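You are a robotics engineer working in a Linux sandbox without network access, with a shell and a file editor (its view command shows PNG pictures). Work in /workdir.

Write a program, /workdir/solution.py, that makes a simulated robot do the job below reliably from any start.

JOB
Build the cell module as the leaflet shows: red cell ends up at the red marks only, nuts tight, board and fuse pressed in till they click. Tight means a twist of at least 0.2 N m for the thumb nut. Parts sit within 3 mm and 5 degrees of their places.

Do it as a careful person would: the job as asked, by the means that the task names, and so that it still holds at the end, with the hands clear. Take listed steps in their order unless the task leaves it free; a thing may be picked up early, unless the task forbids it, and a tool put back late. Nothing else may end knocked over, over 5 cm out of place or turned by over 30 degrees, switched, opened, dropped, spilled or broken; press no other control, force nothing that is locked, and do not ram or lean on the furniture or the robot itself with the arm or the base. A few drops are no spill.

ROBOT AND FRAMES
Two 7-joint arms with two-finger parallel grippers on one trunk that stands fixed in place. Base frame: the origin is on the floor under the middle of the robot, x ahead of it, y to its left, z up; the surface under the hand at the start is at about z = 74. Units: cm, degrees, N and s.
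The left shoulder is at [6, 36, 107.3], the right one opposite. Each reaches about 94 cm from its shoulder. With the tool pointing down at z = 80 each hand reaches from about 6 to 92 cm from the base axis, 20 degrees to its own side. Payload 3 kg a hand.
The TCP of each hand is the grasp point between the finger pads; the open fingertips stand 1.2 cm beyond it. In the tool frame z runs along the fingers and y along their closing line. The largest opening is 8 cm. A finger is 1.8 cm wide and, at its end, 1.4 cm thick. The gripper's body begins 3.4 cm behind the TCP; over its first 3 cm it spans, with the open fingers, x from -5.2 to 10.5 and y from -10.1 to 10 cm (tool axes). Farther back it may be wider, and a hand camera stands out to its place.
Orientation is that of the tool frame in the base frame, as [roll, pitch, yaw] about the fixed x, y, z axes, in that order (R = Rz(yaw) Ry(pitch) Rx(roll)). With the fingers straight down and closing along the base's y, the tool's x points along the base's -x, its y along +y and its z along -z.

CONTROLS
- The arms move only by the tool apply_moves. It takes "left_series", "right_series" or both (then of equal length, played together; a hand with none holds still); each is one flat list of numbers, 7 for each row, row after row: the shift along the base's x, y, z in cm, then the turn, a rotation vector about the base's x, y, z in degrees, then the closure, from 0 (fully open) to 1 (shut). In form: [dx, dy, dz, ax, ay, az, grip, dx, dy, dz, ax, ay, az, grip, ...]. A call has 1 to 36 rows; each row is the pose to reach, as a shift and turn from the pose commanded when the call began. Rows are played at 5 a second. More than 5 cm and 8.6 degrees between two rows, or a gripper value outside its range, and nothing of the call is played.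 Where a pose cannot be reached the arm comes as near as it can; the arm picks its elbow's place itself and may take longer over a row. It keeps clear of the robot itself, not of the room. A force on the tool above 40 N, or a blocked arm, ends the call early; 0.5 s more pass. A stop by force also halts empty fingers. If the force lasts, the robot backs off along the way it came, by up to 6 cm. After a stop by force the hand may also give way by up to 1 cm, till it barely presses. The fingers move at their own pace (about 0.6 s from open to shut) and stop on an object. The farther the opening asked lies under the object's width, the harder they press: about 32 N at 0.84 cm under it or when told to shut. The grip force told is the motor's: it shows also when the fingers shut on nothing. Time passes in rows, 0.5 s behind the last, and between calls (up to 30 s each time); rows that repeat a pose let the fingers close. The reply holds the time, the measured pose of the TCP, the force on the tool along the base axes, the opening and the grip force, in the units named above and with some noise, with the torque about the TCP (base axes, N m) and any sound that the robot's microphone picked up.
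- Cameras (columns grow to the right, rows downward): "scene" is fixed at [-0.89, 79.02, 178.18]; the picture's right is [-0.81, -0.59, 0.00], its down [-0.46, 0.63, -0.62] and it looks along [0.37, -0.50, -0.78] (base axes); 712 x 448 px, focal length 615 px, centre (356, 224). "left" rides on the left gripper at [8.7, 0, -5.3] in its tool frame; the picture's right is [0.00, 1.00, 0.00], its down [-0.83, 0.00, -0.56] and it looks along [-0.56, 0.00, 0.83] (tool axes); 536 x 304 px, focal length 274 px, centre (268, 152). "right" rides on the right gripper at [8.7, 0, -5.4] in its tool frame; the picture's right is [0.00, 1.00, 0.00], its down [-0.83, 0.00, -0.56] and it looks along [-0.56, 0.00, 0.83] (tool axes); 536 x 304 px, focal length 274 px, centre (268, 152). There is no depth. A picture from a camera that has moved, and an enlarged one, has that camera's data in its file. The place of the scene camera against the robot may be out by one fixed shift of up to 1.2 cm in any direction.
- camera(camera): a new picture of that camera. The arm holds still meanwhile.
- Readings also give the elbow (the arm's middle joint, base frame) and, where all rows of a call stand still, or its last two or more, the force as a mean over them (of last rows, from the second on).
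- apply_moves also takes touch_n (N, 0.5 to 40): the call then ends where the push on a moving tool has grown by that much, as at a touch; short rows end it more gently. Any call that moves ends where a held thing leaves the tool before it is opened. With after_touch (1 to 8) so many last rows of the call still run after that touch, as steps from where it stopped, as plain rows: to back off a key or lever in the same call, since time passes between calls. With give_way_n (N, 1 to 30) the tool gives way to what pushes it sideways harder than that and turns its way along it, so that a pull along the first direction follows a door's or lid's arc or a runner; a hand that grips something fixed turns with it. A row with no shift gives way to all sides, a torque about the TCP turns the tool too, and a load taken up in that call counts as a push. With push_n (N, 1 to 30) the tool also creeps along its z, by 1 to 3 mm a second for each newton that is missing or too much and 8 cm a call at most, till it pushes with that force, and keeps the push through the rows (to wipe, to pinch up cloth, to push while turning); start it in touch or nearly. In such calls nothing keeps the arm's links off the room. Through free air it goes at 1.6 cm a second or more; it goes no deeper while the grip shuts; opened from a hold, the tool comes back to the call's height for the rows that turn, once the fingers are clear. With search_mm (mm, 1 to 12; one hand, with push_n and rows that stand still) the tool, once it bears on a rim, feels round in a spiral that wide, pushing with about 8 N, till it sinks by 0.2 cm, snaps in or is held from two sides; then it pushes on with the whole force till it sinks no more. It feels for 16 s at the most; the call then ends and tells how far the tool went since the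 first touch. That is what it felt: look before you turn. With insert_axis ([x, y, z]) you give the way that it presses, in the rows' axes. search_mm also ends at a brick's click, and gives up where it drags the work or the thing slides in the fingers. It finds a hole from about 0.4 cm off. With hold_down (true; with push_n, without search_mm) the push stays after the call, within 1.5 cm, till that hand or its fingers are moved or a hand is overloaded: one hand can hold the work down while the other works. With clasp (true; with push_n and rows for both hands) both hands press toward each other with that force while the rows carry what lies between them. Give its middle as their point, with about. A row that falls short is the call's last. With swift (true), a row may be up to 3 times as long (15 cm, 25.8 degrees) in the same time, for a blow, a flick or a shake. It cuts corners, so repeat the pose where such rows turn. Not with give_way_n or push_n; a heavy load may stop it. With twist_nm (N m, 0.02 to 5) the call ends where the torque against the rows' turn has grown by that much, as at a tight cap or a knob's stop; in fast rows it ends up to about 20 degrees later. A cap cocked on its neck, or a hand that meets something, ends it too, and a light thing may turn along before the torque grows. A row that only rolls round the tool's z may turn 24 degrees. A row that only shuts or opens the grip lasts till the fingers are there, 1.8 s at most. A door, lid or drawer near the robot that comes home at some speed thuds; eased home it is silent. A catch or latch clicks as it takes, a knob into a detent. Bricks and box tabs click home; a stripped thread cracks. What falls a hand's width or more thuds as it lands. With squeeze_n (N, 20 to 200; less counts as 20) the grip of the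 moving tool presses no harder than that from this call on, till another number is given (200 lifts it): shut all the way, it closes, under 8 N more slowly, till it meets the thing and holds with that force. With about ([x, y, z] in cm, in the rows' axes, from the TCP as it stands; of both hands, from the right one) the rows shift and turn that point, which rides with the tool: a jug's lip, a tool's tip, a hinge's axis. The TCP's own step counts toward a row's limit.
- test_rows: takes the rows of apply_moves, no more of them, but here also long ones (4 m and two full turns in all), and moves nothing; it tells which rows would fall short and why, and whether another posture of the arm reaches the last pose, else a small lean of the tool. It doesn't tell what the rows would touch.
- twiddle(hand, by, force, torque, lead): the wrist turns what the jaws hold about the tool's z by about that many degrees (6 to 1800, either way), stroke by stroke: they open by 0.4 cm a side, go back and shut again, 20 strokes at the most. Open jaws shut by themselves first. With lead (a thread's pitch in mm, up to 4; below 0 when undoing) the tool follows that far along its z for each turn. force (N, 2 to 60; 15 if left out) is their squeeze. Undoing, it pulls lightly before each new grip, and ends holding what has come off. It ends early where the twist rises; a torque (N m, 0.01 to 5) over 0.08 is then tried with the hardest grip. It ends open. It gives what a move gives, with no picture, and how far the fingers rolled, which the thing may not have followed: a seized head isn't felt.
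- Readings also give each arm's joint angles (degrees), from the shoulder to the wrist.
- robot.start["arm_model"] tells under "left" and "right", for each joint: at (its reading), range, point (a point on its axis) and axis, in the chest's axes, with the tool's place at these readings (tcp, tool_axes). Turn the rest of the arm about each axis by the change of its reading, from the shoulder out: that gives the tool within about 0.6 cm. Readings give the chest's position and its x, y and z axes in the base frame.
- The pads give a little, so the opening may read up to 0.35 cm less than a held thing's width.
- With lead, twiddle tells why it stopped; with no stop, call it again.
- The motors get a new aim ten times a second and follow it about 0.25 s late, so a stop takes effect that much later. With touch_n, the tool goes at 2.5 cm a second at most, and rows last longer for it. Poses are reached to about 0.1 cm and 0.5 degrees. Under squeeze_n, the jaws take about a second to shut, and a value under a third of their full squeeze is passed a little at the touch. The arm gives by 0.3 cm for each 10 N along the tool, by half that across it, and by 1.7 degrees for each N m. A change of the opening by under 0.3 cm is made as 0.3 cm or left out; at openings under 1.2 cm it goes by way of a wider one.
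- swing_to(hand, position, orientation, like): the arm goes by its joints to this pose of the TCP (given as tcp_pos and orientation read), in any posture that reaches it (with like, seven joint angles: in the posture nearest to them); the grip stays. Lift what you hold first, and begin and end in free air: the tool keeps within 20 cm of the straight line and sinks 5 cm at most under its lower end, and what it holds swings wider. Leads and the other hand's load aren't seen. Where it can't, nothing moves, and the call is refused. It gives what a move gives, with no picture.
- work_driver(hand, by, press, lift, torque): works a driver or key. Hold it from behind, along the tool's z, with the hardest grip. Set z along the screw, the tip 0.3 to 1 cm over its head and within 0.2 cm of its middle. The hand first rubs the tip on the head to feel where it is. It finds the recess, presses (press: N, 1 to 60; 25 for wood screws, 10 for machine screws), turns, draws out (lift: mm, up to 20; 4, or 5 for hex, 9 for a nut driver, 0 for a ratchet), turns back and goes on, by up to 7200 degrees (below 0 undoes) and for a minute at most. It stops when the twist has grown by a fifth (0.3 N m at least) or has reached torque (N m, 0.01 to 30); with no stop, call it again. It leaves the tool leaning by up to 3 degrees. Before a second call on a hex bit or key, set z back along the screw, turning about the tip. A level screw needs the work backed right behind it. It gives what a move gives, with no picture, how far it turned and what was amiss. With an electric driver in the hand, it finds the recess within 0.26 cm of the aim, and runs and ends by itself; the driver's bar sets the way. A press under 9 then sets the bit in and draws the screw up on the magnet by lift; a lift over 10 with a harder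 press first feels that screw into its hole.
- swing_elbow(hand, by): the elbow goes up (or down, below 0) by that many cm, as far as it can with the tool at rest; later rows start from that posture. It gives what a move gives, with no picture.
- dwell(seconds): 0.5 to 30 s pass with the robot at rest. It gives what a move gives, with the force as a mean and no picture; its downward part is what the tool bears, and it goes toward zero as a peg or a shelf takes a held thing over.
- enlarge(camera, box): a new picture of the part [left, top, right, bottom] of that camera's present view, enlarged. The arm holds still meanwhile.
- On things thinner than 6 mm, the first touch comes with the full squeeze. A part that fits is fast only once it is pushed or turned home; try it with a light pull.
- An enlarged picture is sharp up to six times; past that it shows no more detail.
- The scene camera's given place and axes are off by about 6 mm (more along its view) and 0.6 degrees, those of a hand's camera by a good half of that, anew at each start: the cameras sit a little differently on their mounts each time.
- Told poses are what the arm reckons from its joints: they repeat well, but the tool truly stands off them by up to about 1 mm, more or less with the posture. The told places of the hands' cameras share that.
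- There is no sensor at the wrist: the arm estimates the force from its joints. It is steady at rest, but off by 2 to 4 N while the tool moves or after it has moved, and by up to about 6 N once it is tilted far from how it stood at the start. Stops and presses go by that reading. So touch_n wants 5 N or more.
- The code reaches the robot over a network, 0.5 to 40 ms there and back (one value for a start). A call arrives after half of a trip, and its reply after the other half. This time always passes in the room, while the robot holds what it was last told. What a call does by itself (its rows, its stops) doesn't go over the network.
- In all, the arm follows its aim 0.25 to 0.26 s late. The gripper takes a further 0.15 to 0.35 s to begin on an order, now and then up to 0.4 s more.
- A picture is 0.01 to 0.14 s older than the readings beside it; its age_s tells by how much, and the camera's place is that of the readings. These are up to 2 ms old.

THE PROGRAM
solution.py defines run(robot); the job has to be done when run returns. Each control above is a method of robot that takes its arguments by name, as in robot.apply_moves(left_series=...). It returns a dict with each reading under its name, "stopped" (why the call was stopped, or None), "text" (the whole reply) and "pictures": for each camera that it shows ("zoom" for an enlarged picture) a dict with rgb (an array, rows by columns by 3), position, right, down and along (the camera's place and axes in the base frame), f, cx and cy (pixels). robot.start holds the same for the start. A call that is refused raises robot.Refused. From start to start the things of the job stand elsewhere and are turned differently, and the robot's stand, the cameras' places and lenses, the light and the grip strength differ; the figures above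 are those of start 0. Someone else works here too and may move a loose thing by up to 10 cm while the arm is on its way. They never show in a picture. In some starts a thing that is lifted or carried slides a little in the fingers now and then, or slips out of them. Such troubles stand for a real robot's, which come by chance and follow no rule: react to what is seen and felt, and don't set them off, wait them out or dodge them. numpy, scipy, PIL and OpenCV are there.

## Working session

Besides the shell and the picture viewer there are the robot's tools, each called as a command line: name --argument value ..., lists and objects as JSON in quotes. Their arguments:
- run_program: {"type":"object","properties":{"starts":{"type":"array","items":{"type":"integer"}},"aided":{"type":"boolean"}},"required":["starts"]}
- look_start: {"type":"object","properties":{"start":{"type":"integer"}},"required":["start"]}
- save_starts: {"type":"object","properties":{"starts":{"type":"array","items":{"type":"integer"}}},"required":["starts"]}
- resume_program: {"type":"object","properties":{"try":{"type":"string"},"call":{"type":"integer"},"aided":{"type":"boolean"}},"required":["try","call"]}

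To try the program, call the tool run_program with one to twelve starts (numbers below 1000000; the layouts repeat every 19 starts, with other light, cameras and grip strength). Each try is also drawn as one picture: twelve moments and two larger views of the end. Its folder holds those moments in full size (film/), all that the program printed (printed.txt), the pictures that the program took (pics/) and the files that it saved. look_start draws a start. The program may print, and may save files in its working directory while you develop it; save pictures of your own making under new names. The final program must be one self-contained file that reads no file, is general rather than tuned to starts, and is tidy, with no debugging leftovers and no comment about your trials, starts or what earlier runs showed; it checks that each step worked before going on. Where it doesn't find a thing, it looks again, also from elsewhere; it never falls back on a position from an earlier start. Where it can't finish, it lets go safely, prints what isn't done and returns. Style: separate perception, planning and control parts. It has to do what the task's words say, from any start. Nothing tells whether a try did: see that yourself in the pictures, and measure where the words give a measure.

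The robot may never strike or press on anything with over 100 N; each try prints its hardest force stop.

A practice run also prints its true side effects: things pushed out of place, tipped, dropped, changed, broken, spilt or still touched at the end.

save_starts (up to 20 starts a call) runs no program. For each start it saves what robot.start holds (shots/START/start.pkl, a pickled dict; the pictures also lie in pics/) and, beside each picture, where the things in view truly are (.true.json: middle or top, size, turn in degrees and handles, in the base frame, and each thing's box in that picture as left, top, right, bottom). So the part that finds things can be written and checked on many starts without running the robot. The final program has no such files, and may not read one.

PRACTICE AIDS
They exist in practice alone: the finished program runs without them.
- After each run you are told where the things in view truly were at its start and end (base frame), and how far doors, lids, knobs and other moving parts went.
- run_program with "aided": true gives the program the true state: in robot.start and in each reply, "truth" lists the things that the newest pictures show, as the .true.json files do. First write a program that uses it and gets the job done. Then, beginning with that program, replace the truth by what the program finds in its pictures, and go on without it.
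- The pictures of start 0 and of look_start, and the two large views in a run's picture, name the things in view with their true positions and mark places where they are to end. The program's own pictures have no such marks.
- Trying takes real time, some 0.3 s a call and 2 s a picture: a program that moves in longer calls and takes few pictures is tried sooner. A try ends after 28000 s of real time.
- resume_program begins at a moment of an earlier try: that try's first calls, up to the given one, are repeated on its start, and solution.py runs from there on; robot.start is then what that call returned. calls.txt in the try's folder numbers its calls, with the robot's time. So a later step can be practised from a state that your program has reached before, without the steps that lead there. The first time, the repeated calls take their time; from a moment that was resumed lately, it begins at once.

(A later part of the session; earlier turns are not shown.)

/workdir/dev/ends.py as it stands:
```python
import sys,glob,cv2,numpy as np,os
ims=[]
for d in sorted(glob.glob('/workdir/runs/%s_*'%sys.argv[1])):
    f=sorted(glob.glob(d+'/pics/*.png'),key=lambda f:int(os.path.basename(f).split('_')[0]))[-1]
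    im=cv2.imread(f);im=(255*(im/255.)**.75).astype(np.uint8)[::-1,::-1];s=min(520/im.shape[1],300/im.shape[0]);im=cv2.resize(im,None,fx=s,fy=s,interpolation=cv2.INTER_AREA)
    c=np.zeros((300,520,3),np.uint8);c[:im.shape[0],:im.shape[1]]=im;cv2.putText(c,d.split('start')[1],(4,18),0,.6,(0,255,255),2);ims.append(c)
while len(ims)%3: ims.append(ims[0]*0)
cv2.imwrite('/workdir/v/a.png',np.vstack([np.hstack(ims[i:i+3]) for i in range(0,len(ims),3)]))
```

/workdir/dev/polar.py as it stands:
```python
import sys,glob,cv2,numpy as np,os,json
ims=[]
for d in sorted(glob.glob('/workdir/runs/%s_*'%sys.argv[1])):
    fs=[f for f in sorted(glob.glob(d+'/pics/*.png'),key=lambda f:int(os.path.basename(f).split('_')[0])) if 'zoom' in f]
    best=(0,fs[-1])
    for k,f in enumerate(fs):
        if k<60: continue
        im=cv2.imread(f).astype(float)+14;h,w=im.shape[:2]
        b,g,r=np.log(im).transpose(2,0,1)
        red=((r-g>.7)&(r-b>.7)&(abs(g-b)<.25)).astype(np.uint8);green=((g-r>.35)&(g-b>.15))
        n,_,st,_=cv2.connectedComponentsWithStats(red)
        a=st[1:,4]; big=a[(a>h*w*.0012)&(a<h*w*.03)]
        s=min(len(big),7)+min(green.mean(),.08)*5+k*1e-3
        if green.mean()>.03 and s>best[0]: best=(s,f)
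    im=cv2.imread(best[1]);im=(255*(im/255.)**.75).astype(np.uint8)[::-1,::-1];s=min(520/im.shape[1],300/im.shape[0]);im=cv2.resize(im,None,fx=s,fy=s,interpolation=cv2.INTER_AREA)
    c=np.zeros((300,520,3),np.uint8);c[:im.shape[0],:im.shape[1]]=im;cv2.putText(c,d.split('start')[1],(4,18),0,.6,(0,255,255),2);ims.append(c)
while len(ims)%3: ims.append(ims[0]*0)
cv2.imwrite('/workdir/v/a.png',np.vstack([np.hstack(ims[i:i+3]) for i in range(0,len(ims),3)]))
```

View /workdir/v/ends087.png

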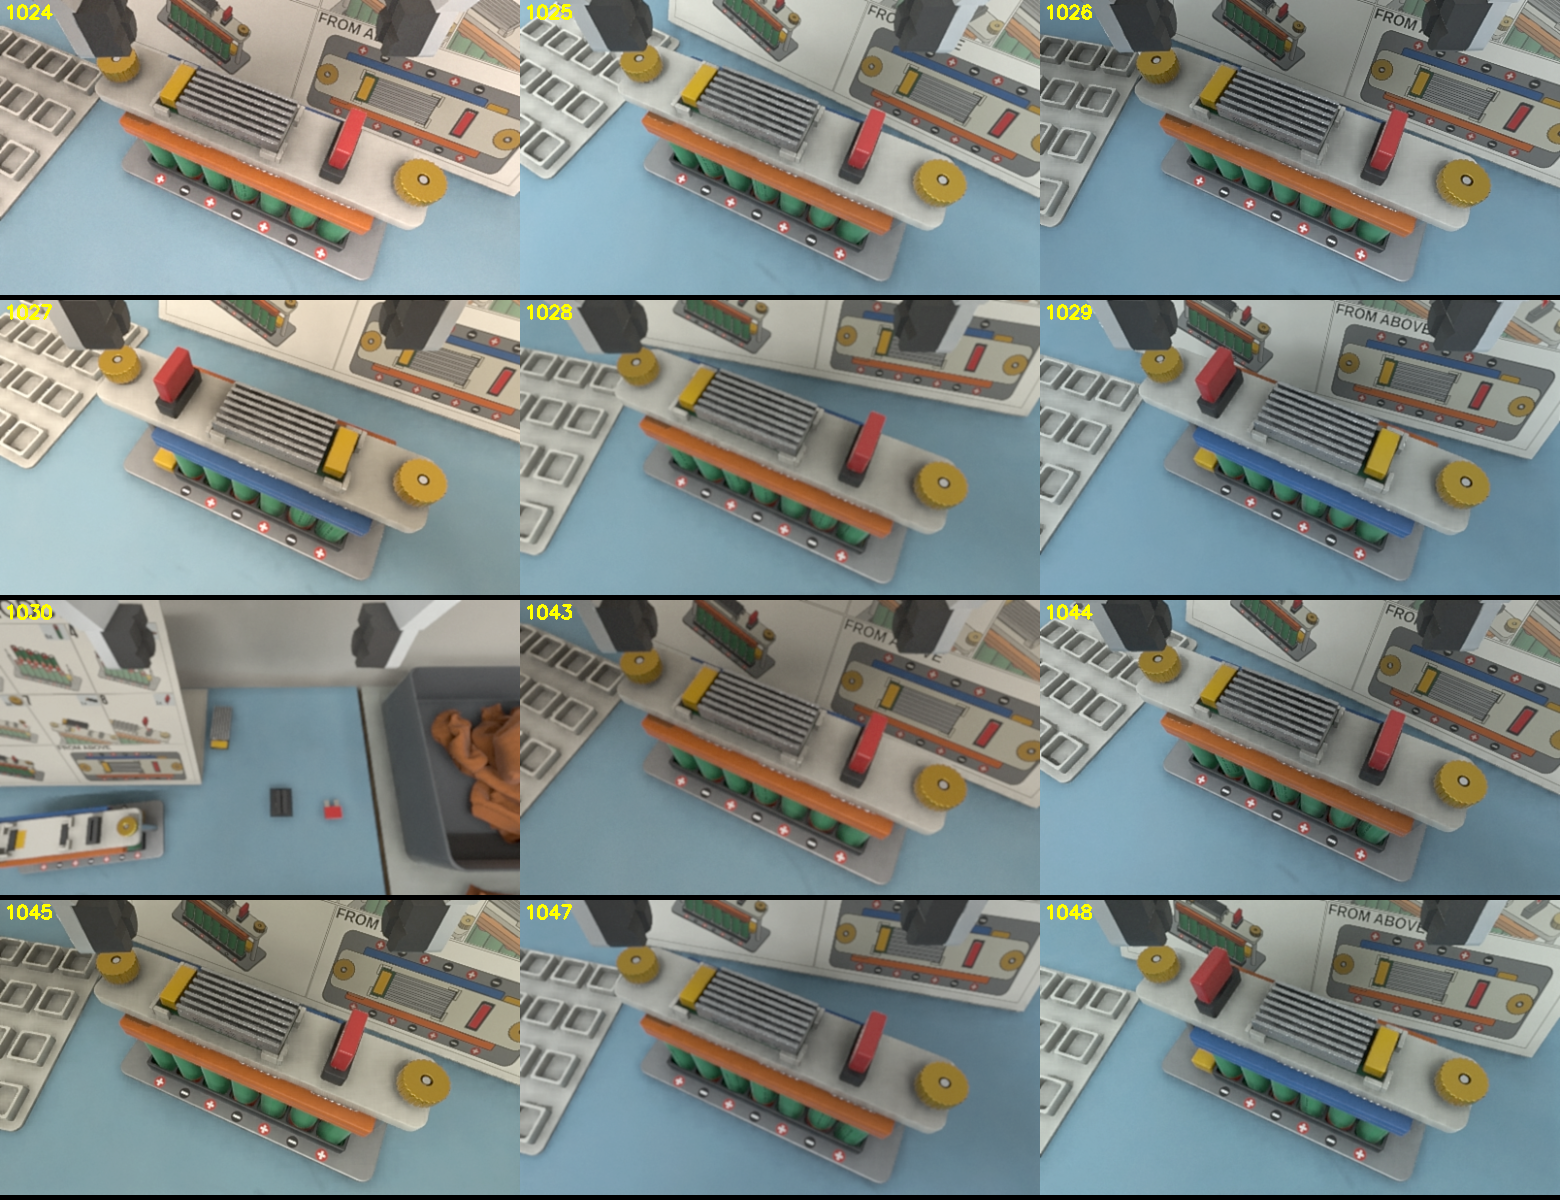

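View /workdir/v/polar087.png

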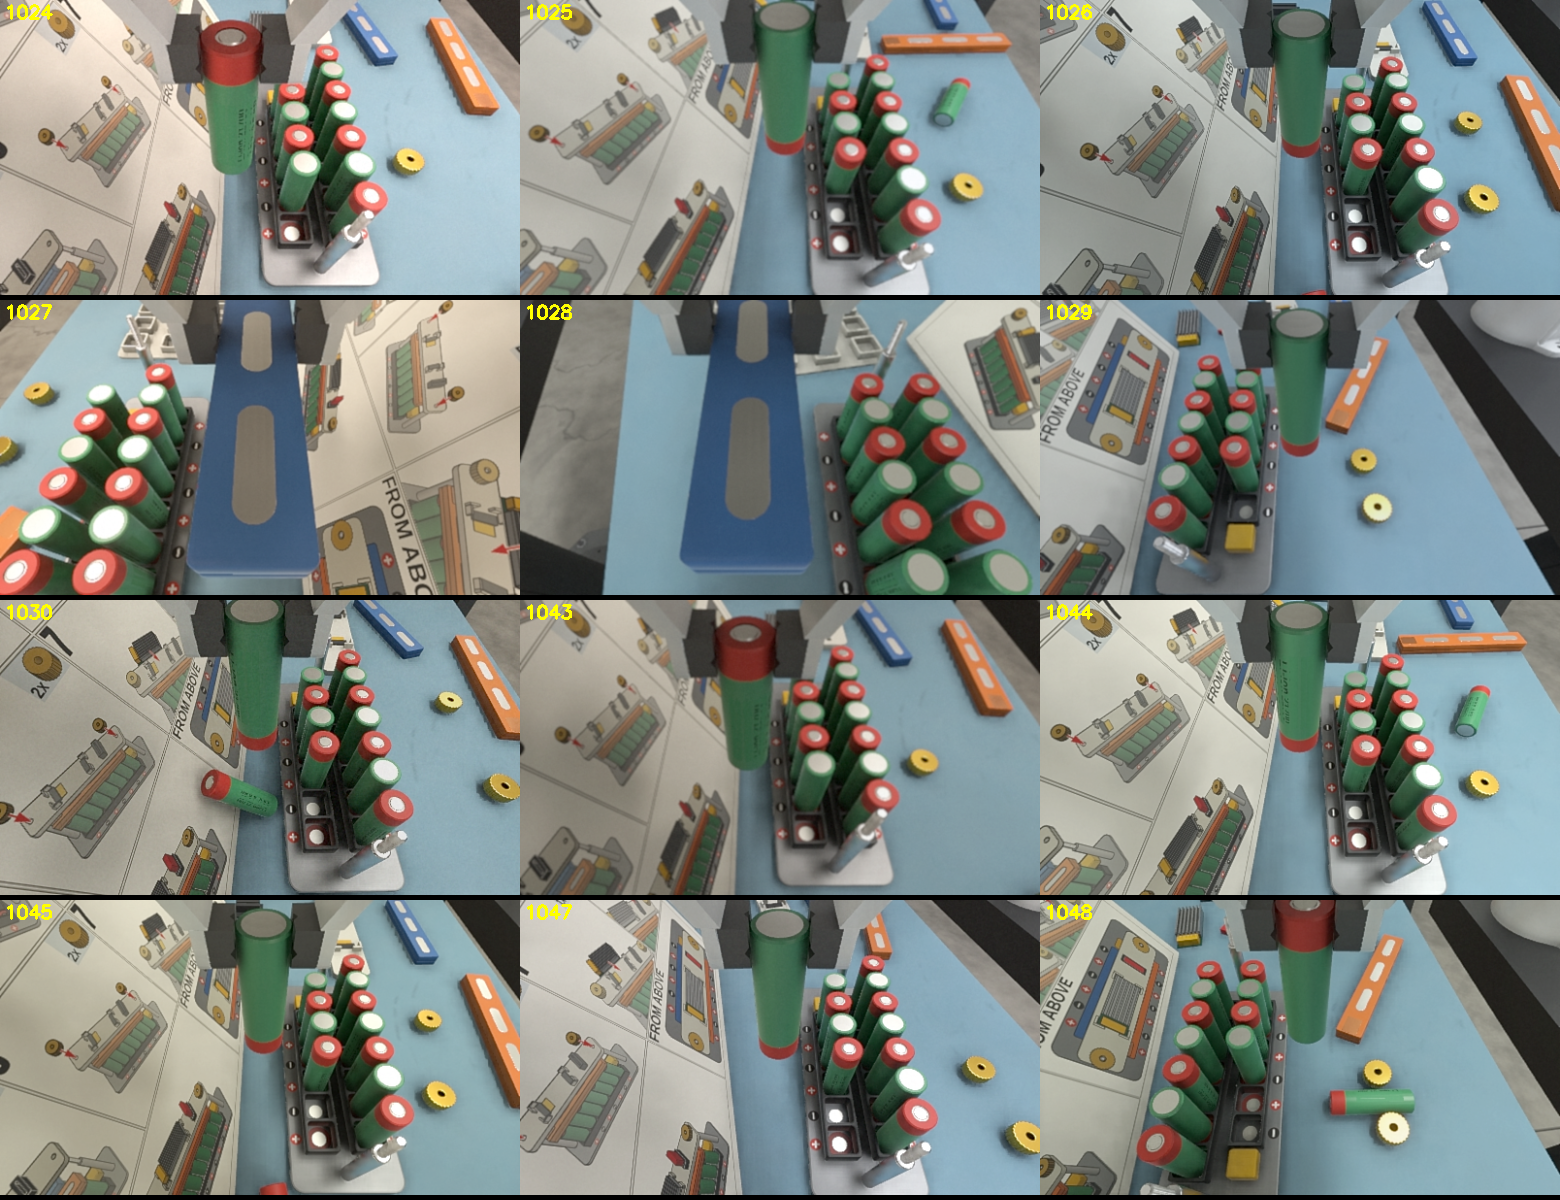

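run_program --starts '[1031,1032,1033,1034,1035,1036,1037,1038,1039,1040,1041,1042]'

```text
start 1031: the program ran to its end; ended at 1551 s after 858 calls; force stops 0; side effects: none; picture: runs/092_start1031/film.png
truly, at the start (base frame, cm): battery base middle [64.6, 0.7, 79.4], turned -94.0 degrees; battery cell middle [61.7, 28.4, 77.9], turned 94.0 degrees; battery cell middle [52.1, 23.7, 77.9], turned 141.0 degrees; battery cell middle [67.0, 24.8, 77.9], turned -172.0 degrees; battery cell middle [56.8, 28.0, 77.9], turned -125.0 degrees; battery cell middle [51.8, 38.4, 77.5], turned 172.0 degrees; battery cell middle [62.4, 20.4, 77.9], turned -31.0 degrees; battery cell middle [57.4, 20.1, 77.9], turned 16.0 degrees; battery cell middle [60.0, 41.5, 77.5], turned -128.0 degrees; battery cell middle [52.4, 19.7, 77.9], turned 110.0 degrees; battery cell middle [67.3, 20.8, 77.9], turned 157.0 degrees; battery cell middle [57.1, 24.0, 77.9], turned -156.0 degrees; battery cell middle [47.4, 38.9, 77.5], turned -84.0 degrees; battery cell middle [61.4, 32.4, 77.9], turned -62.0 degrees; long contact strip middle [46.0, -27.3, 74.7], turned 89.0 degrees; short contact strip middle [52.5, -31.5, 74.7], turned -99.0 degrees
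truly, at the end (base frame, cm): battery base middle [64.5, 0.7, 79.4], turned -94.0 degrees; battery cell middle [63.0, 8.2, 78.2], turned 91.0 degrees; battery cell middle [66.2, -4.5, 78.2], turned 123.0 degrees; battery cell middle [62.7, 3.3, 78.2], turned 170.0 degrees; battery cell middle [62.8, 5.7, 78.2], turned -147.0 degrees; battery cell middle [62.2, -4.2, 78.2], turned -49.0 degrees; battery cell middle [62.4, -1.7, 78.2], turned -2.0 degrees; battery cell middle [62.1, -6.6, 78.2], turned 139.0 degrees; battery cell middle [62.6, 0.8, 78.2], turned -174.0 degrees; battery cell middle [66.9, 8.0, 78.2], turned -103.0 degrees; long contact strip middle [62.6, 0.8, 81.8], turned -93.0 degrees; short contact strip middle [66.5, 1.8, 81.8], turned -94.0 degrees; clamp bar middle [64.5, 0.7, 83.6], turned -94.0 degrees; thumb nut middle [63.8, -9.5, 84.1], turned -52.0 degrees; thumb nut middle [65.1, 10.9, 84.1], turned -54.0 degrees; protection board middle [64.7, 2.7, 84.4], turned -94.0 degrees
Looking again for a thing that was moved.
The module is built.

start 1032: the program ran to its end; ended at 1567 s after 820 calls; force stops 0; side effects: none; picture: runs/092_start1032/film.png
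truly, at the start (base frame, cm): battery base middle [55.1, -6.0, 79.4], turned 6.0 degrees; battery cell middle [62.5, 29.0, 77.9], turned 90.0 degrees; battery cell middle [52.5, 25.0, 77.9], turned 137.0 degrees; battery cell middle [67.5, 25.0, 77.9], turned -176.0 degrees; battery cell middle [57.5, 29.0, 77.9], turned -129.0 degrees; battery cell middle [54.8, 39.6, 77.5], turned 161.0 degrees; battery cell middle [62.5, 21.0, 77.9], turned -35.0 degrees; battery cell middle [57.5, 21.0, 77.9], turned 12.0 degrees; battery cell middle [73.9, 35.5, 77.5], turned -115.0 degrees; battery cell middle [52.5, 21.0, 77.9], turned 106.0 degrees; battery cell middle [64.7, 7.3, 77.5], turned -76.0 degrees; battery cell middle [57.5, 25.0, 77.9], turned -160.0 degrees; battery cell middle [44.6, 23.1, 77.5], turned 164.0 degrees; battery cell middle [62.5, 33.0, 77.9], turned -66.0 degrees; long contact strip middle [49.7, -23.1, 74.7], turned -106.0 degrees; short contact strip middle [62.0, -42.0, 74.7], turned -3.0 degrees
truly, at the end (base frame, cm): battery base middle [54.9, -6.1, 79.4], turned 6.0 degrees; battery cell middle [47.4, -4.8, 78.2], turned 36.0 degrees; battery cell middle [47.7, -8.7, 78.2], turned 145.0 degrees; battery cell middle [49.8, -4.6, 78.2], turned 176.0 degrees; battery cell middle [52.3, -4.4, 78.2], turned 107.0 degrees; battery cell middle [60.0, -7.5, 78.2], turned -44.0 degrees; battery cell middle [57.6, -7.8, 78.2], turned -27.0 degrees; battery cell middle [57.1, -3.9, 78.2], turned -139.0 degrees; battery cell middle [59.7, -3.7, 78.2], turned 97.0 degrees; battery cell middle [62.6, -7.3, 78.2], turned -72.0 degrees; battery cell middle [50.2, -8.5, 78.2], turned 160.0 degrees; battery cell middle [52.7, -8.3, 78.2], turned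 125.0 degrees; battery cell middle [54.7, -4.2, 78.2], turned -121.0 degrees; long contact strip middle [55.1, -8.0, 81.9], turned 5.0 degrees; short contact strip middle [53.5, -4.2, 81.8], turned 5.0 degrees; clamp bar middle [54.9, -6.0, 83.6], turned 5.0 degrees
Looking again for the nut.
The module is built.

start 1033: the program ran to its end; ended at 1633 s after 921 calls; force stops 0; side effects: none; picture: runs/092_start1033/film.png
truly, at the start (base frame, cm): battery base middle [62.2, -0.9, 79.4], turned -109.0 degrees; battery cell middle [62.2, 30.6, 77.9], turned 95.0 degrees; battery cell middle [52.6, 25.7, 77.9], turned 142.0 degrees; battery cell middle [67.5, 27.0, 77.9], turned -171.0 degrees; battery cell middle [57.2, 30.1, 77.9], turned -124.0 degrees; battery cell middle [45.4, 23.2, 77.5], turned -165.0 degrees; battery cell middle [62.9, 22.6, 77.9], turned -30.0 degrees; battery cell middle [58.9, 16.1, 77.5], turned -46.0 degrees; battery cell middle [66.8, 35.0, 77.9], turned 64.0 degrees; battery cell middle [52.9, 21.7, 77.9], turned 111.0 degrees; battery cell middle [66.8, 15.3, 77.5], turned 127.0 degrees; battery cell middle [57.6, 26.1, 77.9], turned -155.0 degrees; battery cell middle [45.3, 28.3, 77.5], turned 112.0 degrees; battery cell middle [61.9, 34.5, 77.9], turned -61.0 degrees; long contact strip middle [45.7, -31.2, 74.7], turned -88.0 degrees; short contact strip middle [52.3, -28.0, 74.7], turned 88.0 degrees
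truly, at the end (base frame, cm): battery base middle [62.2, -1.0, 79.4], turned -109.0 degrees; battery cell middle [59.5, -2.7, 78.2], turned 60.0 degrees; battery cell middle [64.1, -1.7, 78.2], turned 123.0 degrees; battery cell middle [62.8, 6.6, 78.2], turned 170.0 degrees; battery cell middle [65.7, 3.1, 78.2], turned -143.0 degrees; battery cell middle [57.9, -7.4, 78.2], turned 175.0 degrees; battery cell middle [60.3, -0.4, 78.2], turned -49.0 degrees; battery cell middle [66.5, 5.4, 78.2], turned 105.0 degrees; battery cell middle [63.2, -4.0, 78.2], turned 30.0 degrees; battery cell middle [58.7, -5.1, 78.2], turned 92.0 degrees; battery cell middle [61.9, 4.3, 78.2], turned -174.0 degrees; battery cell middle [61.1, 2.0, 78.2], turned 93.0 degrees; battery cell middle [62.4, -6.3, 78.2], turned -95.0 degrees; long contact strip middle [60.4, -0.4, 81.8], turned -109.0 degrees; short contact strip middle [64.5, -0.5, 81.8], turned 71.0 degrees; clamp bar middle [62.3, -0.9, 83.6], turned -109.0 degrees
Looking again for the cell, which slipped out of the fingers.
Looking again for the cell, which slipped out of the fingers.
Looking again for the long strip, which slipped out of the fingers.
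The module is built.

start 1034: the program ran to its end; ended at 1717 s after 953 calls; force stops 0; side effects: none; picture: runs/092_start1034/film.png
truly, at the start (base frame, cm): battery base middle [59.1, -10.1, 79.4], turned 76.0 degrees; battery cell middle [54.9, 20.9, 77.9], turned 83.0 degrees; battery cell middle [44.4, 18.2, 77.9], turned 130.0 degrees; battery cell middle [71.2, 16.3, 77.5], turned 174.0 degrees; battery cell middle [49.9, 21.5, 77.9], turned -136.0 degrees; battery cell middle [45.4, 26.1, 77.9], turned -89.0 degrees; battery cell middle [53.9, 13.0, 77.9], turned -42.0 degrees; battery cell middle [48.7, -0.2, 77.5], turned -171.0 degrees; battery cell middle [75.9, 16.8, 77.5], turned 142.0 degrees; battery cell middle [43.9, 14.2, 77.9], turned 99.0 degrees; battery cell middle [57.4, 6.0, 77.5], turned 142.0 degrees; battery cell middle [49.4, 17.6, 77.9], turned -167.0 degrees; battery cell middle [44.9, 22.1, 77.9], turned -120.0 degrees; battery cell middle [55.4, 24.9, 77.9], turned -73.0 degrees; long contact strip middle [42.0, -19.9, 74.7], turned 76.0 degrees; short contact strip middle [45.0, -35.0, 74.7], turned 6.0 degrees
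truly, at the end (base frame, cm): battery base middle [59.1, -10.0, 79.4], turned 75.0 degrees; battery cell middle [55.3, -16.8, 78.2], turned 58.0 degrees; battery cell middle [61.0, -10.6, 78.2], turned 110.0 degrees; battery cell middle [61.6, -8.1, 78.2], turned 160.0 degrees; battery cell middle [56.0, -14.4, 78.2], turned -165.0 degrees; battery cell middle [56.5, -12.0, 78.2], turned -119.0 degrees; battery cell middle [59.1, -17.7, 78.2], turned 159.0 degrees; battery cell middle [57.8, -7.1, 78.2], turned 116.0 degrees; battery cell middle [58.5, -4.8, 78.2], turned -85.0 degrees; battery cell middle [60.3, -12.9, 78.2], turned 128.0 degrees; battery cell middle [62.2, -5.8, 78.2], turned 178.0 degrees; battery cell middle [62.9, -3.4, 78.2], turned -135.0 degrees; battery cell middle [57.2, -9.6, 78.2], turned -103.0 degrees; long contact strip middle [60.9, -10.5, 81.9], turned 75.0 degrees; short contact strip middle [56.9, -10.7, 81.8], turned 75.0 degrees; clamp bar middle [59.0, -10.1, 83.6], turned 75.0 degrees
Looking again for the cell, which slipped out of the fingers.
The module is built.

start 1035: the program ran to its end; ended at 1541 s after 855 calls; force stops 0; side effects: none; picture: runs/092_start1035/film.png
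truly, at the start (base frame, cm): battery base middle [60.4, -12.4, 79.4], turned -82.0 degrees; battery cell middle [53.6, 27.3, 77.5], turned 33.0 degrees; battery cell middle [49.0, 10.9, 77.9], turned 142.0 degrees; battery cell middle [63.9, 12.3, 77.9], turned -171.0 degrees; battery cell middle [53.6, 15.3, 77.9], turned -124.0 degrees; battery cell middle [46.1, 31.9, 77.5], turned 157.0 degrees; battery cell middle [59.3, 7.8, 77.9], turned -30.0 degrees; battery cell middle [54.3, 7.3, 77.9], turned 17.0 degrees; battery cell middle [59.6, 31.1, 77.5], turned 133.0 degrees; battery cell middle [49.4, 6.9, 77.9], turned 111.0 degrees; battery cell middle [64.3, 8.3, 77.9], turned 158.0 degrees; battery cell middle [54.0, 11.3, 77.9], turned -155.0 degrees; battery cell middle [48.6, 14.8, 77.9], turned -108.0 degrees; battery cell middle [58.2, 19.8, 77.9], turned -61.0 degrees; long contact strip middle [42.2, -22.9, 74.7], turned 98.0 degrees; short contact strip middle [46.5, -41.0, 74.7], turned 131.0 degrees
truly, at the end (base frame, cm): battery base middle [60.4, -12.4, 79.4], turned -83.0 degrees; battery cell middle [58.2, -10.1, 78.2], turned -5.0 degrees; battery cell middle [58.4, -12.7, 78.2], turned 134.0 degrees; battery cell middle [58.8, -15.1, 78.2], turned 167.0 degrees; battery cell middle [57.9, -7.8, 78.2], turned -146.0 degrees; battery cell middle [61.4, -4.8, 78.2], turned 150.0 degrees; battery cell middle [59.4, -20.0, 78.2], turned 9.0 degrees; battery cell middle [59.1, -17.5, 78.2], turned 89.0 degrees; battery cell middle [61.6, -7.3, 78.2], turned -162.0 degrees; battery cell middle [57.5, -5.2, 78.2], turned -116.0 degrees; long contact strip middle [58.5, -12.6, 81.8], turned -83.0 degrees; short contact strip middle [62.2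, -10.9, 81.8], turned 97.0 degrees; clamp bar middle [60.4, -12.3, 83.6], turned -83.0 degrees; thumb nut middle [61.7, -22.5, 84.1], turned -117.0 degrees; thumb nut middle [59.1, -2.3, 84.1], turned 180.0 degrees; protection board middle [60.2, -10.3, 84.4], turned -83.0 degrees
Looking again for the nut.
Looking again for a thing that was moved.
The module is built.

start 1036: the program ran to its end; ended at 1421 s after 775 calls; force stops 0; side effects: none; picture: runs/092_start1036/film.png
truly, at the start (base frame, cm): battery base middle [56.4, 0.8, 79.4], turned -89.0 degrees; battery cell middle [52.5, 29.0, 77.9], turned 90.0 degrees; battery cell middle [42.5, 25.0, 77.9], turned 137.0 degrees; battery cell middle [65.7, 29.8, 77.5], turned -83.0 degrees; battery cell middle [47.5, 29.0, 77.9], turned -129.0 degrees; battery cell middle [42.5, 33.0, 77.9], turned -82.0 degrees; battery cell middle [52.5, 21.0, 77.9], turned -35.0 degrees; battery cell middle [43.0, 5.5, 77.5], turned -69.0 degrees; battery cell middle [59.0, 38.5, 77.5], turned -173.0 degrees; battery cell middle [42.5, 21.0, 77.9], turned 106.0 degrees; battery cell middle [58.2, 15.3, 77.5], turned 56.0 degrees; battery cell middle [47.5, 25.0, 77.9], turned -160.0 degrees; battery cell middle [42.5, 29.0, 77.9], turned -113.0 degrees; battery cell middle [52.5, 33.0, 77.9], turned -66.0 degrees; long contact strip middle [38.3, -32.0, 74.7], turned 86.0 degrees; short contact strip middle [44.5, -10.9, 74.7], turned -90.0 degrees
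truly, at the end (base frame, cm): battery base middle [56.5, 0.7, 79.4], turned -88.0 degrees; battery cell middle [54.8, -6.7, 78.2], turned 62.0 degrees; battery cell middle [58.3, 5.7, 78.2], turned 124.0 degrees; battery cell middle [54.5, 3.2, 78.2], turned -111.0 degrees; battery cell middle [58.6, -4.1, 78.2], turned -157.0 degrees; battery cell middle [58.4, 3.3, 78.2], turned -111.0 degrees; battery cell middle [54.4, 5.6, 78.2], turned -48.0 degrees; battery cell middle [54.7, -1.8, 78.2], turned -67.0 degrees; battery cell middle [58.6, -1.6, 78.2], turned 144.0 degrees; battery cell middle [54.6, 0.7, 78.2], turned 93.0 degrees; battery cell middle [58.2, 8.3, 78.2], turned 87.0 degrees; battery cell middle [54.7, -4.3, 78.2], turned 172.0 degrees; battery cell middle [54.4, 8.1, 78.2], turned -118.0 degrees; battery cell middle [58.5, 0.8, 78.2], turned -95.0 degrees; long contact strip middle [54.6, 0.7, 81.9], turned -88.0 degrees; short contact strip middle [58.5, 2.0, 81.8], turned -88.0 degrees
The module is built.

start 1037: the program ran to its end; ended at 1612 s after 877 calls; force stops 0; side effects: none; picture: runs/092_start1037/film.png
truly, at the start (base frame, cm): battery base middle [59.1, -5.3, 79.4], turned -92.0 degrees; battery cell middle [65.4, 29.6, 77.5], turned 48.0 degrees; battery cell middle [47.5, 15.0, 77.9], turned 137.0 degrees; battery cell middle [69.6, 17.1, 75.0], turned 90.0 degrees; battery cell middle [52.5, 19.0, 77.9], turned -129.0 degrees; battery cell middle [54.9, 32.5, 77.5], turned -102.0 degrees; battery cell middle [57.5, 11.0, 77.9], turned -35.0 degrees; battery cell middle [52.5, 11.0, 77.9], turned 12.0 degrees; battery cell middle [73.0, 21.4, 77.5], turned -46.0 degrees; battery cell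 middle [47.5, 11.0, 77.9], turned 106.0 degrees; battery cell middle [62.5, 11.0, 77.9], turned 153.0 degrees; battery cell middle [52.5, 15.0, 77.9], turned -160.0 degrees; battery cell middle [57.5, 23.0, 77.9], turned -66.0 degrees; long contact strip middle [45.4, -22.9, 74.7], turned 52.0 degrees; short contact strip middle [46.4, -42.1, 74.7], turned 91.0 degrees; clamp bar middle [57.0, -37.5, 75.0], turned -90.0 degrees
truly, at the end (base frame, cm): battery base middle [59.1, -5.4, 79.4], turned -93.0 degrees; battery cell middle [57.3, -2.8, 78.2], turned 15.0 degrees; battery cell middle [60.8, -10.5, 78.2], turned 119.0 degrees; battery cell middle [57.4, -0.4, 78.2], turned -148.0 degrees; battery cell middle [60.9, -8.0, 78.2], turned -134.0 degrees; battery cell middle [56.9, -10.3, 78.2], turned -53.0 degrees; battery cell middle [61.1, -3.0, 78.2], turned 9.0 degrees; battery cell middle [57.5, 2.1, 78.2], turned -63.0 degrees; battery cell middle [61.0, -5.5, 78.2], turned 103.0 degrees; battery cell middle [57.1, -7.7, 78.2], turned 135.0 degrees; battery cell middle [57.2, -5.3, 78.2], turned -178.0 degrees; battery cell middle [56.8, -12.7, 78.2], turned 55.0 degrees; long contact strip middle [57.2, -5.3, 81.9], turned -93.0 degrees; short contact strip middle [61.1, -4.3, 81.8], turned 87.0 degrees; clamp bar middle [59.1, -5.4, 83.6], turned -93.0 degrees; thumb nut middle [58.6, -15.6, 84.1], turned -155.0 degrees
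Looking again for the short strip, which slipped out of the fingers.
The module is built.

start 1038: the program ran to its end; ended at 1627 s after 892 calls; force stops 0; side effects: none; picture: runs/092_start1038/film.png
truly, at the start (base frame, cm): battery base middle [64.8, -13.6, 79.4], turned -95.0 degrees; battery cell middle [63.3, 14.4, 77.9], turned 87.0 degrees; battery cell middle [53.1, 10.8, 77.9], turned 134.0 degrees; battery cell middle [68.1, 10.1, 77.9], turned -179.0 degrees; battery cell middle [58.3, 14.6, 77.9], turned -132.0 degrees; battery cell middle [52.7, 26.7, 77.5], turned -144.0 degrees; battery cell middle [62.9, 6.4, 77.9], turned -38.0 degrees; battery cell middle [57.9, 6.6, 77.9], turned 9.0 degrees; battery cell middle [73.1, 26.4, 77.5], turned -113.0 degrees; battery cell middle [53.0, 6.8, 77.9], turned 103.0 degrees; battery cell middle [69.8, 0.0, 75.5], turned -150.0 degrees; battery cell middle [58.1, 10.6, 77.9], turned -163.0 degrees; battery cell middle [48.3, 19.5, 77.5], turned -33.0 degrees; battery cell middle [63.5, 18.4, 77.9], turned -69.0 degrees; long contact strip middle [45.2, -42.6, 74.7], turned -81.0 degrees; short contact strip middle [46.3, -24.8, 74.7], turned 134.0 degrees
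truly, at the end (base frame, cm): battery base middle [64.9, -13.7, 79.4], turned -94.0 degrees; battery cell middle [63.2, -11.1, 78.2], turned 68.0 degrees; battery cell middle [63.6, -6.1, 78.2], turned 176.0 degrees; battery cell middle [62.6, -18.4, 78.2], turned -57.0 degrees; battery cell middle [62.5, -20.9, 78.2], turned -11.0 degrees; battery cell middle [63.4, -8.6, 78.2], turned 98.0 degrees; battery cell middle [63.0, -13.5, 78.2], turned 178.0 degrees; battery cell middle [62.8, -15.9, 78.2], turned -53.0 degrees; long contact strip middle [63.1, -13.5, 81.9], turned -95.0 degrees; short contact strip middle [67.0, -12.6, 81.8], turned 85.0 degrees; clamp bar middle [65.0, -13.6, 83.6], turned -94.0 degrees; thumb nut middle [64.1, -23.8, 84.1], turned -126.0 degrees; thumb nut middle [65.7, -3.5, 84.2], turned 55.0 degrees; protection board middle [65.2, -11.6, 84.4], turned -94.0 degrees; fuse middle [64.7, -19.2, 85.1], turned -95.0 degrees; fuse block middle [70.0, -49.0, 74.8], turned -90.0 degrees
Looking again for a thing that was moved.
The module is built.

start 1039: the program ran to its end; ended at 1477 s after 813 calls; force stops 0; side effects: none; picture: runs/092_start1039/film.png
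truly, at the start (base frame, cm): battery base middle [53.3, -3.6, 79.4], turned 2.0 degrees; battery cell middle [49.2, 42.7, 77.5], turned -23.0 degrees; battery cell middle [46.1, 21.9, 77.9], turned 137.0 degrees; battery cell middle [61.1, 21.9, 77.9], turned -176.0 degrees; battery cell middle [51.1, 25.9, 77.9], turned -129.0 degrees; battery cell middle [40.8, 39.8, 77.5], turned 31.0 degrees; battery cell middle [56.1, 17.9, 77.9], turned -35.0 degrees; battery cell middle [51.1, 17.9, 77.9], turned 12.0 degrees; battery cell middle [60.9, 42.0, 77.5], turned -121.0 degrees; battery cell middle [46.1, 17.9, 77.9], turned 106.0 degrees; battery cell middle [67.2, 28.7, 77.5], turned -24.0 degrees; battery cell middle [51.1, 21.9, 77.9], turned -160.0 degrees; battery cell middle [46.1, 25.9, 77.9], turned -113.0 degrees; battery cell middle [56.1, 29.9, 77.9], turned -66.0 degrees; long contact strip middle [40.9, -29.5, 74.7], turned 79.0 degrees; short contact strip middle [48.2, -24.2, 74.7], turned -89.0 degrees
truly, at the end (base frame, cm): battery base middle [53.4, -3.6, 79.4], turned 2.0 degrees; battery cell middle [55.8, -1.5, 78.2], turned -66.0 degrees; battery cell middle [53.3, -1.7, 78.2], turned 94.0 degrees; battery cell middle [61.0, -5.3, 78.2], turned 172.0 degrees; battery cell middle [48.5, -5.7, 78.2], turned -172.0 degrees; battery cell middle [46.0, -1.9, 78.2], turned -27.0 degrees; battery cell middle [58.5, -5.3, 78.2], turned -48.0 degrees; battery cell middle [46.0, -5.8, 78.2], turned -31.0 degrees; battery cell middle [50.8, -1.7, 78.2], turned -149.0 degrees; battery cell middle [48.4, -1.8, 78.2], turned 108.0 degrees; battery cell middle [53.5, -5.5, 78.2], turned 157.0 degrees; battery cell middle [51.1, -5.6, 78.2],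 turned -156.0 degrees; battery cell middle [58.4, -1.5, 78.2], turned -94.0 degrees; long contact strip middle [53.5, -5.5, 81.8], turned 2.0 degrees; short contact strip middle [52.1, -1.7, 81.8], turned 2.0 degrees; clamp bar middle [53.4, -3.5, 83.6], turned 2.0 degrees
The module is built.

start 1040: the program ran to its end; ended at 1872 s after 1077 calls; force stops 0; side effects: none; picture: runs/092_start1040/film.png
truly, at the start (base frame, cm): battery base middle [46.4, -4.3, 79.4], turned -86.0 degrees; battery cell middle [49.9, 34.9, 77.5], turned 118.0 degrees; battery cell middle [37.5, 20.0, 77.9], turned 137.0 degrees; battery cell middle [52.5, 20.0, 77.9], turned -176.0 degrees; battery cell middle [42.5, 24.0, 77.9], turned -129.0 degrees; battery cell middle [36.6, 39.7, 77.5], turned -169.0 degrees; battery cell middle [47.5, 16.0, 77.9], turned -35.0 degrees; battery cell middle [34.3, 9.2, 77.5], turned 30.0 degrees; battery cell middle [61.9, 30.5, 77.5], turned -41.0 degrees; battery cell middle [37.5, 16.0, 77.9], turned 106.0 degrees; battery cell middle [60.9, 25.3, 77.5], turned -74.0 degrees; battery cell middle [42.5, 20.0, 77.9], turned -160.0 degrees; battery cell middle [37.5, 24.0, 77.9], turned -113.0 degrees; battery cell middle [47.5, 28.0, 77.9], turned -66.0 degrees; long contact strip middle [32.4, -33.7, 74.7], turned -94.0 degrees; short contact strip middle [41.3, -30.1, 74.7], turned -93.0 degrees
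truly, at the end (base frame, cm): battery base middle [46.4, -4.3, 79.4], turned -85.0 degrees; battery cell middle [43.9, 3.0, 78.2], turned 78.0 degrees; battery cell middle [44.7, -6.9, 78.2], turned 159.0 degrees; battery cell middle [44.1, 0.5, 78.2], turned -154.0 degrees; battery cell middle [44.5, -4.4, 78.2], turned -60.0 degrees; battery cell middle [45.1, -11.9, 78.2], turned 20.0 degrees; battery cell middle [44.3, -2.0, 78.2], turned -81.0 degrees; battery cell middle [44.9, -9.4, 78.2], turned 174.0 degrees; battery cell middle [47.8, 3.3, 78.2], turned 113.0 degrees; long contact strip middle [44.5, -4.4, 81.8], turned -86.0 degrees; short contact strip middle [48.3, -2.9, 81.8], turned -86.0 degrees; clamp bar middle [46.4, -4.2, 83.6], turned -86.0 degrees; thumb nut middle [47.2, -14.5, 84.1], turned -96.0 degrees; thumb nut middle [45.6, 5.9, 84.1], turned 46.0 degrees; protection board middle [46.3, -2.2, 84.4], turned -86.0 degrees; fuse middle [47.0, -9.8, 85.1], turned 94.0 degrees
Looking again for the cell, which slipped out of the fingers.
Looking again for the cell, which slipped out of the fingers.
Looking again for the cell, which slipped out of the fingers.
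Looking again for the nut.
Looking again for the nut, which slipped out of the fingers.
Looking again for the fuse, which slipped out of the fingers.
The module is built.

start 1041: the program ran to its end; ended at 1560 s after 830 calls; force stops 0; side effects: none; picture: runs/092_start1041/film.png
truly, at the start (base frame, cm): battery base middle [52.0, -7.0, 79.4], turned -93.0 degrees; battery cell middle [49.2, 35.6, 77.5], turned -126.0 degrees; battery cell middle [43.8, 18.2, 77.9], turned 137.0 degrees; battery cell middle [58.8, 18.1, 77.9], turned -176.0 degrees; battery cell middle [48.8, 22.1, 77.9], turned -129.0 degrees; battery cell middle [42.7, 36.7, 77.5], turned 174.0 degrees; battery cell middle [53.7, 14.1, 77.9], turned -35.0 degrees; battery cell middle [48.4, 7.6, 75.4], turned 1.0 degrees; battery cell middle [68.5, 25.6, 77.5], turned 126.0 degrees; battery cell middle [43.7, 14.2, 77.9], turned 106.0 degrees; battery cell middle [65.4, 20.3, 77.5], turned 166.0 degrees; battery cell middle [48.8, 18.1, 77.9], turned -160.0 degrees; battery cell middle [34.5, 15.9, 77.5], turned 146.0 degrees; battery cell middle [53.8, 26.1, 77.9], turned -66.0 degrees; long contact strip middle [37.1, -27.3, 74.7], turned 80.0 degrees; short contact strip middle [45.2, -35.3, 74.7], turned -82.0 degrees
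truly, at the end (base frame, cm): battery base middle [52.1, -6.9, 79.4], turned -94.0 degrees; battery cell middle [50.3, -4.2, 78.2], turned -174.0 degrees; battery cell middle [50.1, -6.7, 78.2], turned 118.0 degrees; battery cell middle [49.7, -14.2, 78.2], turned 150.0 degrees; battery cell middle [54.5, 0.4, 78.2], turned 14.0 degrees; battery cell middle [50.0, -9.2, 78.2], turned 93.0 degrees; battery cell middle [49.7, -11.7, 78.2], turned 88.0 degrees; battery cell middle [50.6, 0.7, 78.2], turned 147.0 degrees; battery cell middle [50.5, -1.8, 78.2], turned -179.0 degrees; long contact strip middle [50.1, -6.7, 81.9], turned -94.0 degrees; short contact strip middle [54.1, -5.8, 81.8], turned -94.0 degrees; clamp bar middle [52.1, -6.8, 83.6], turned -94.0 degrees; thumb nut middle [52.7, 3.3, 84.2], turned -41.0 degrees; thumb nut middle [51.4, -17.0, 84.1], turned 18.0 degrees; protection board middle [52.2, -4.8, 84.4], turned -94.0 degrees; fuse middle [51.8, -12.4, 85.1], turned -94.0 degrees
The module is built.

start 1042: the program ran to its end; ended at 1484 s after 828 calls; force stops 0; side effects: none; picture: runs/092_start1042/film.png
truly, at the start (base frame, cm): battery base middle [66.4, -16.8, 79.4], turned -87.0 degrees; battery cell middle [62.5, 14.0, 77.9], turned 90.0 degrees; battery cell middle [52.5, 10.0, 77.9], turned 137.0 degrees; battery cell middle [67.5, 10.0, 77.9], turned -176.0 degrees; battery cell middle [57.5, 14.0, 77.9], turned -129.0 degrees; battery cell middle [53.0, 25.4, 77.5], turned 99.0 degrees; battery cell middle [62.5, 6.0, 77.9], turned -35.0 degrees; battery cell middle [61.1, -0.2, 77.5], turned -100.0 degrees; battery cell middle [67.5, 18.0, 77.9], turned 59.0 degrees; battery cell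 middle [52.5, 6.0, 77.9], turned 106.0 degrees; battery cell middle [68.1, 0.4, 77.5], turned 157.0 degrees; battery cell middle [57.5, 10.0, 77.9], turned -160.0 degrees; battery cell middle [43.4, 3.1, 77.5], turned 102.0 degrees; battery cell middle [62.5, 18.0, 77.9], turned -66.0 degrees; long contact strip middle [44.4, -34.1, 74.7], turned -73.0 degrees; short contact strip middle [51.2, -54.9, 74.7], turned 110.0 degrees
truly, at the end (base frame, cm): battery base middle [66.4, -16.8, 79.4], turned -87.0 degrees; battery cell middle [64.1, -9.5, 78.2], turned 171.0 degrees; battery cell middle [64.4, -16.9, 78.2], turned -47.0 degrees; battery cell middle [64.8, -24.3, 78.2], turned -127.0 degrees; battery cell middle [68.0, -9.3, 78.2], turned 32.0 degrees; battery cell middle [64.7, -21.8, 78.2], turned 79.0 degrees; battery cell middle [64.6, -19.4, 78.2], turned 129.0 degrees; battery cell middle [64.2, -11.9, 78.2], turned -172.0 degrees; battery cell middle [64.3, -14.4, 78.2], turned 75.0 degrees; long contact strip middle [64.5, -16.9, 81.8], turned -87.0 degrees; short contact strip middle [68.3, -15.5, 81.8], turned 93.0 degrees; clamp bar middle [66.5, -16.8, 83.6], turned -87.0 degrees; thumb nut middle [65.9, -6.6, 84.1], turned 80.0 degrees; thumb nut middle [66.9, -27.0, 84.1], turned 167.0 degrees; protection board middle [66.4, -14.8, 84.4], turned -87.0 degrees; fuse middle [66.8, -22.4, 85.1], turned -87.0 degrees
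Looking again for a thing that was moved.
Looking again for the fuse.
The module is built.
```

```bash
cd /workdir; cmp solution.py solution_092.py && echo same; ls runs | tail -13; python3 dev/ends.py 092; cp v/a.png v/ends092.png; python3 dev/polar.py 092; cp v/a.png v/polar092.png; cat dev/sum.sh; bash dev/sum.sh 092 | cut -c1-250
```

```text
same
091_start1030
092_start1031
092_start1032
092_start1033
092_start1034
092_start1035
092_start1036
092_start1037
092_start1038
092_start1039
092_start1040
092_start1041
092_start1042
#!/bin/bash
# sum.sh RUN: the setbacks of each start
cd /workdir; for d in runs/$1_*; do f=$d/log.txt; [ -f $f ] || f=$d/printed.txt; awk -v d=$d '/^== [0-9]/{cur=$0} /Looking again|While clearing/{c=cur; sub(/ real.*/,"",c); sub(/call/,"|",c); print d, c, "|", $0}' $f | sed 's/runs\/[0-9]*_start//; s/Looking again for//; s/  */ /g' | cut -c1-150; done | awk -F'|' '{k=$1 $3; if(k==p){n++} else {if(p!="")print q, (n>1?"x"n:""); n=1; p=k; q=$0}} END{print q, (n>1?"x"n:"")}'
1031 | a thing that was moved. 
1032 | the nut. 
1033 | the cell, which slipped out of the fingers. x3
1034 | the cell, which slipped out of the fingers. 
1035 | the nut. x2
1037 | the short strip, which slipped out of the fingers. 
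1038 | a thing that was moved. 
1040 | the cell, which slipped out of the fingers. x6
1042 | a thing that was moved. x2
```

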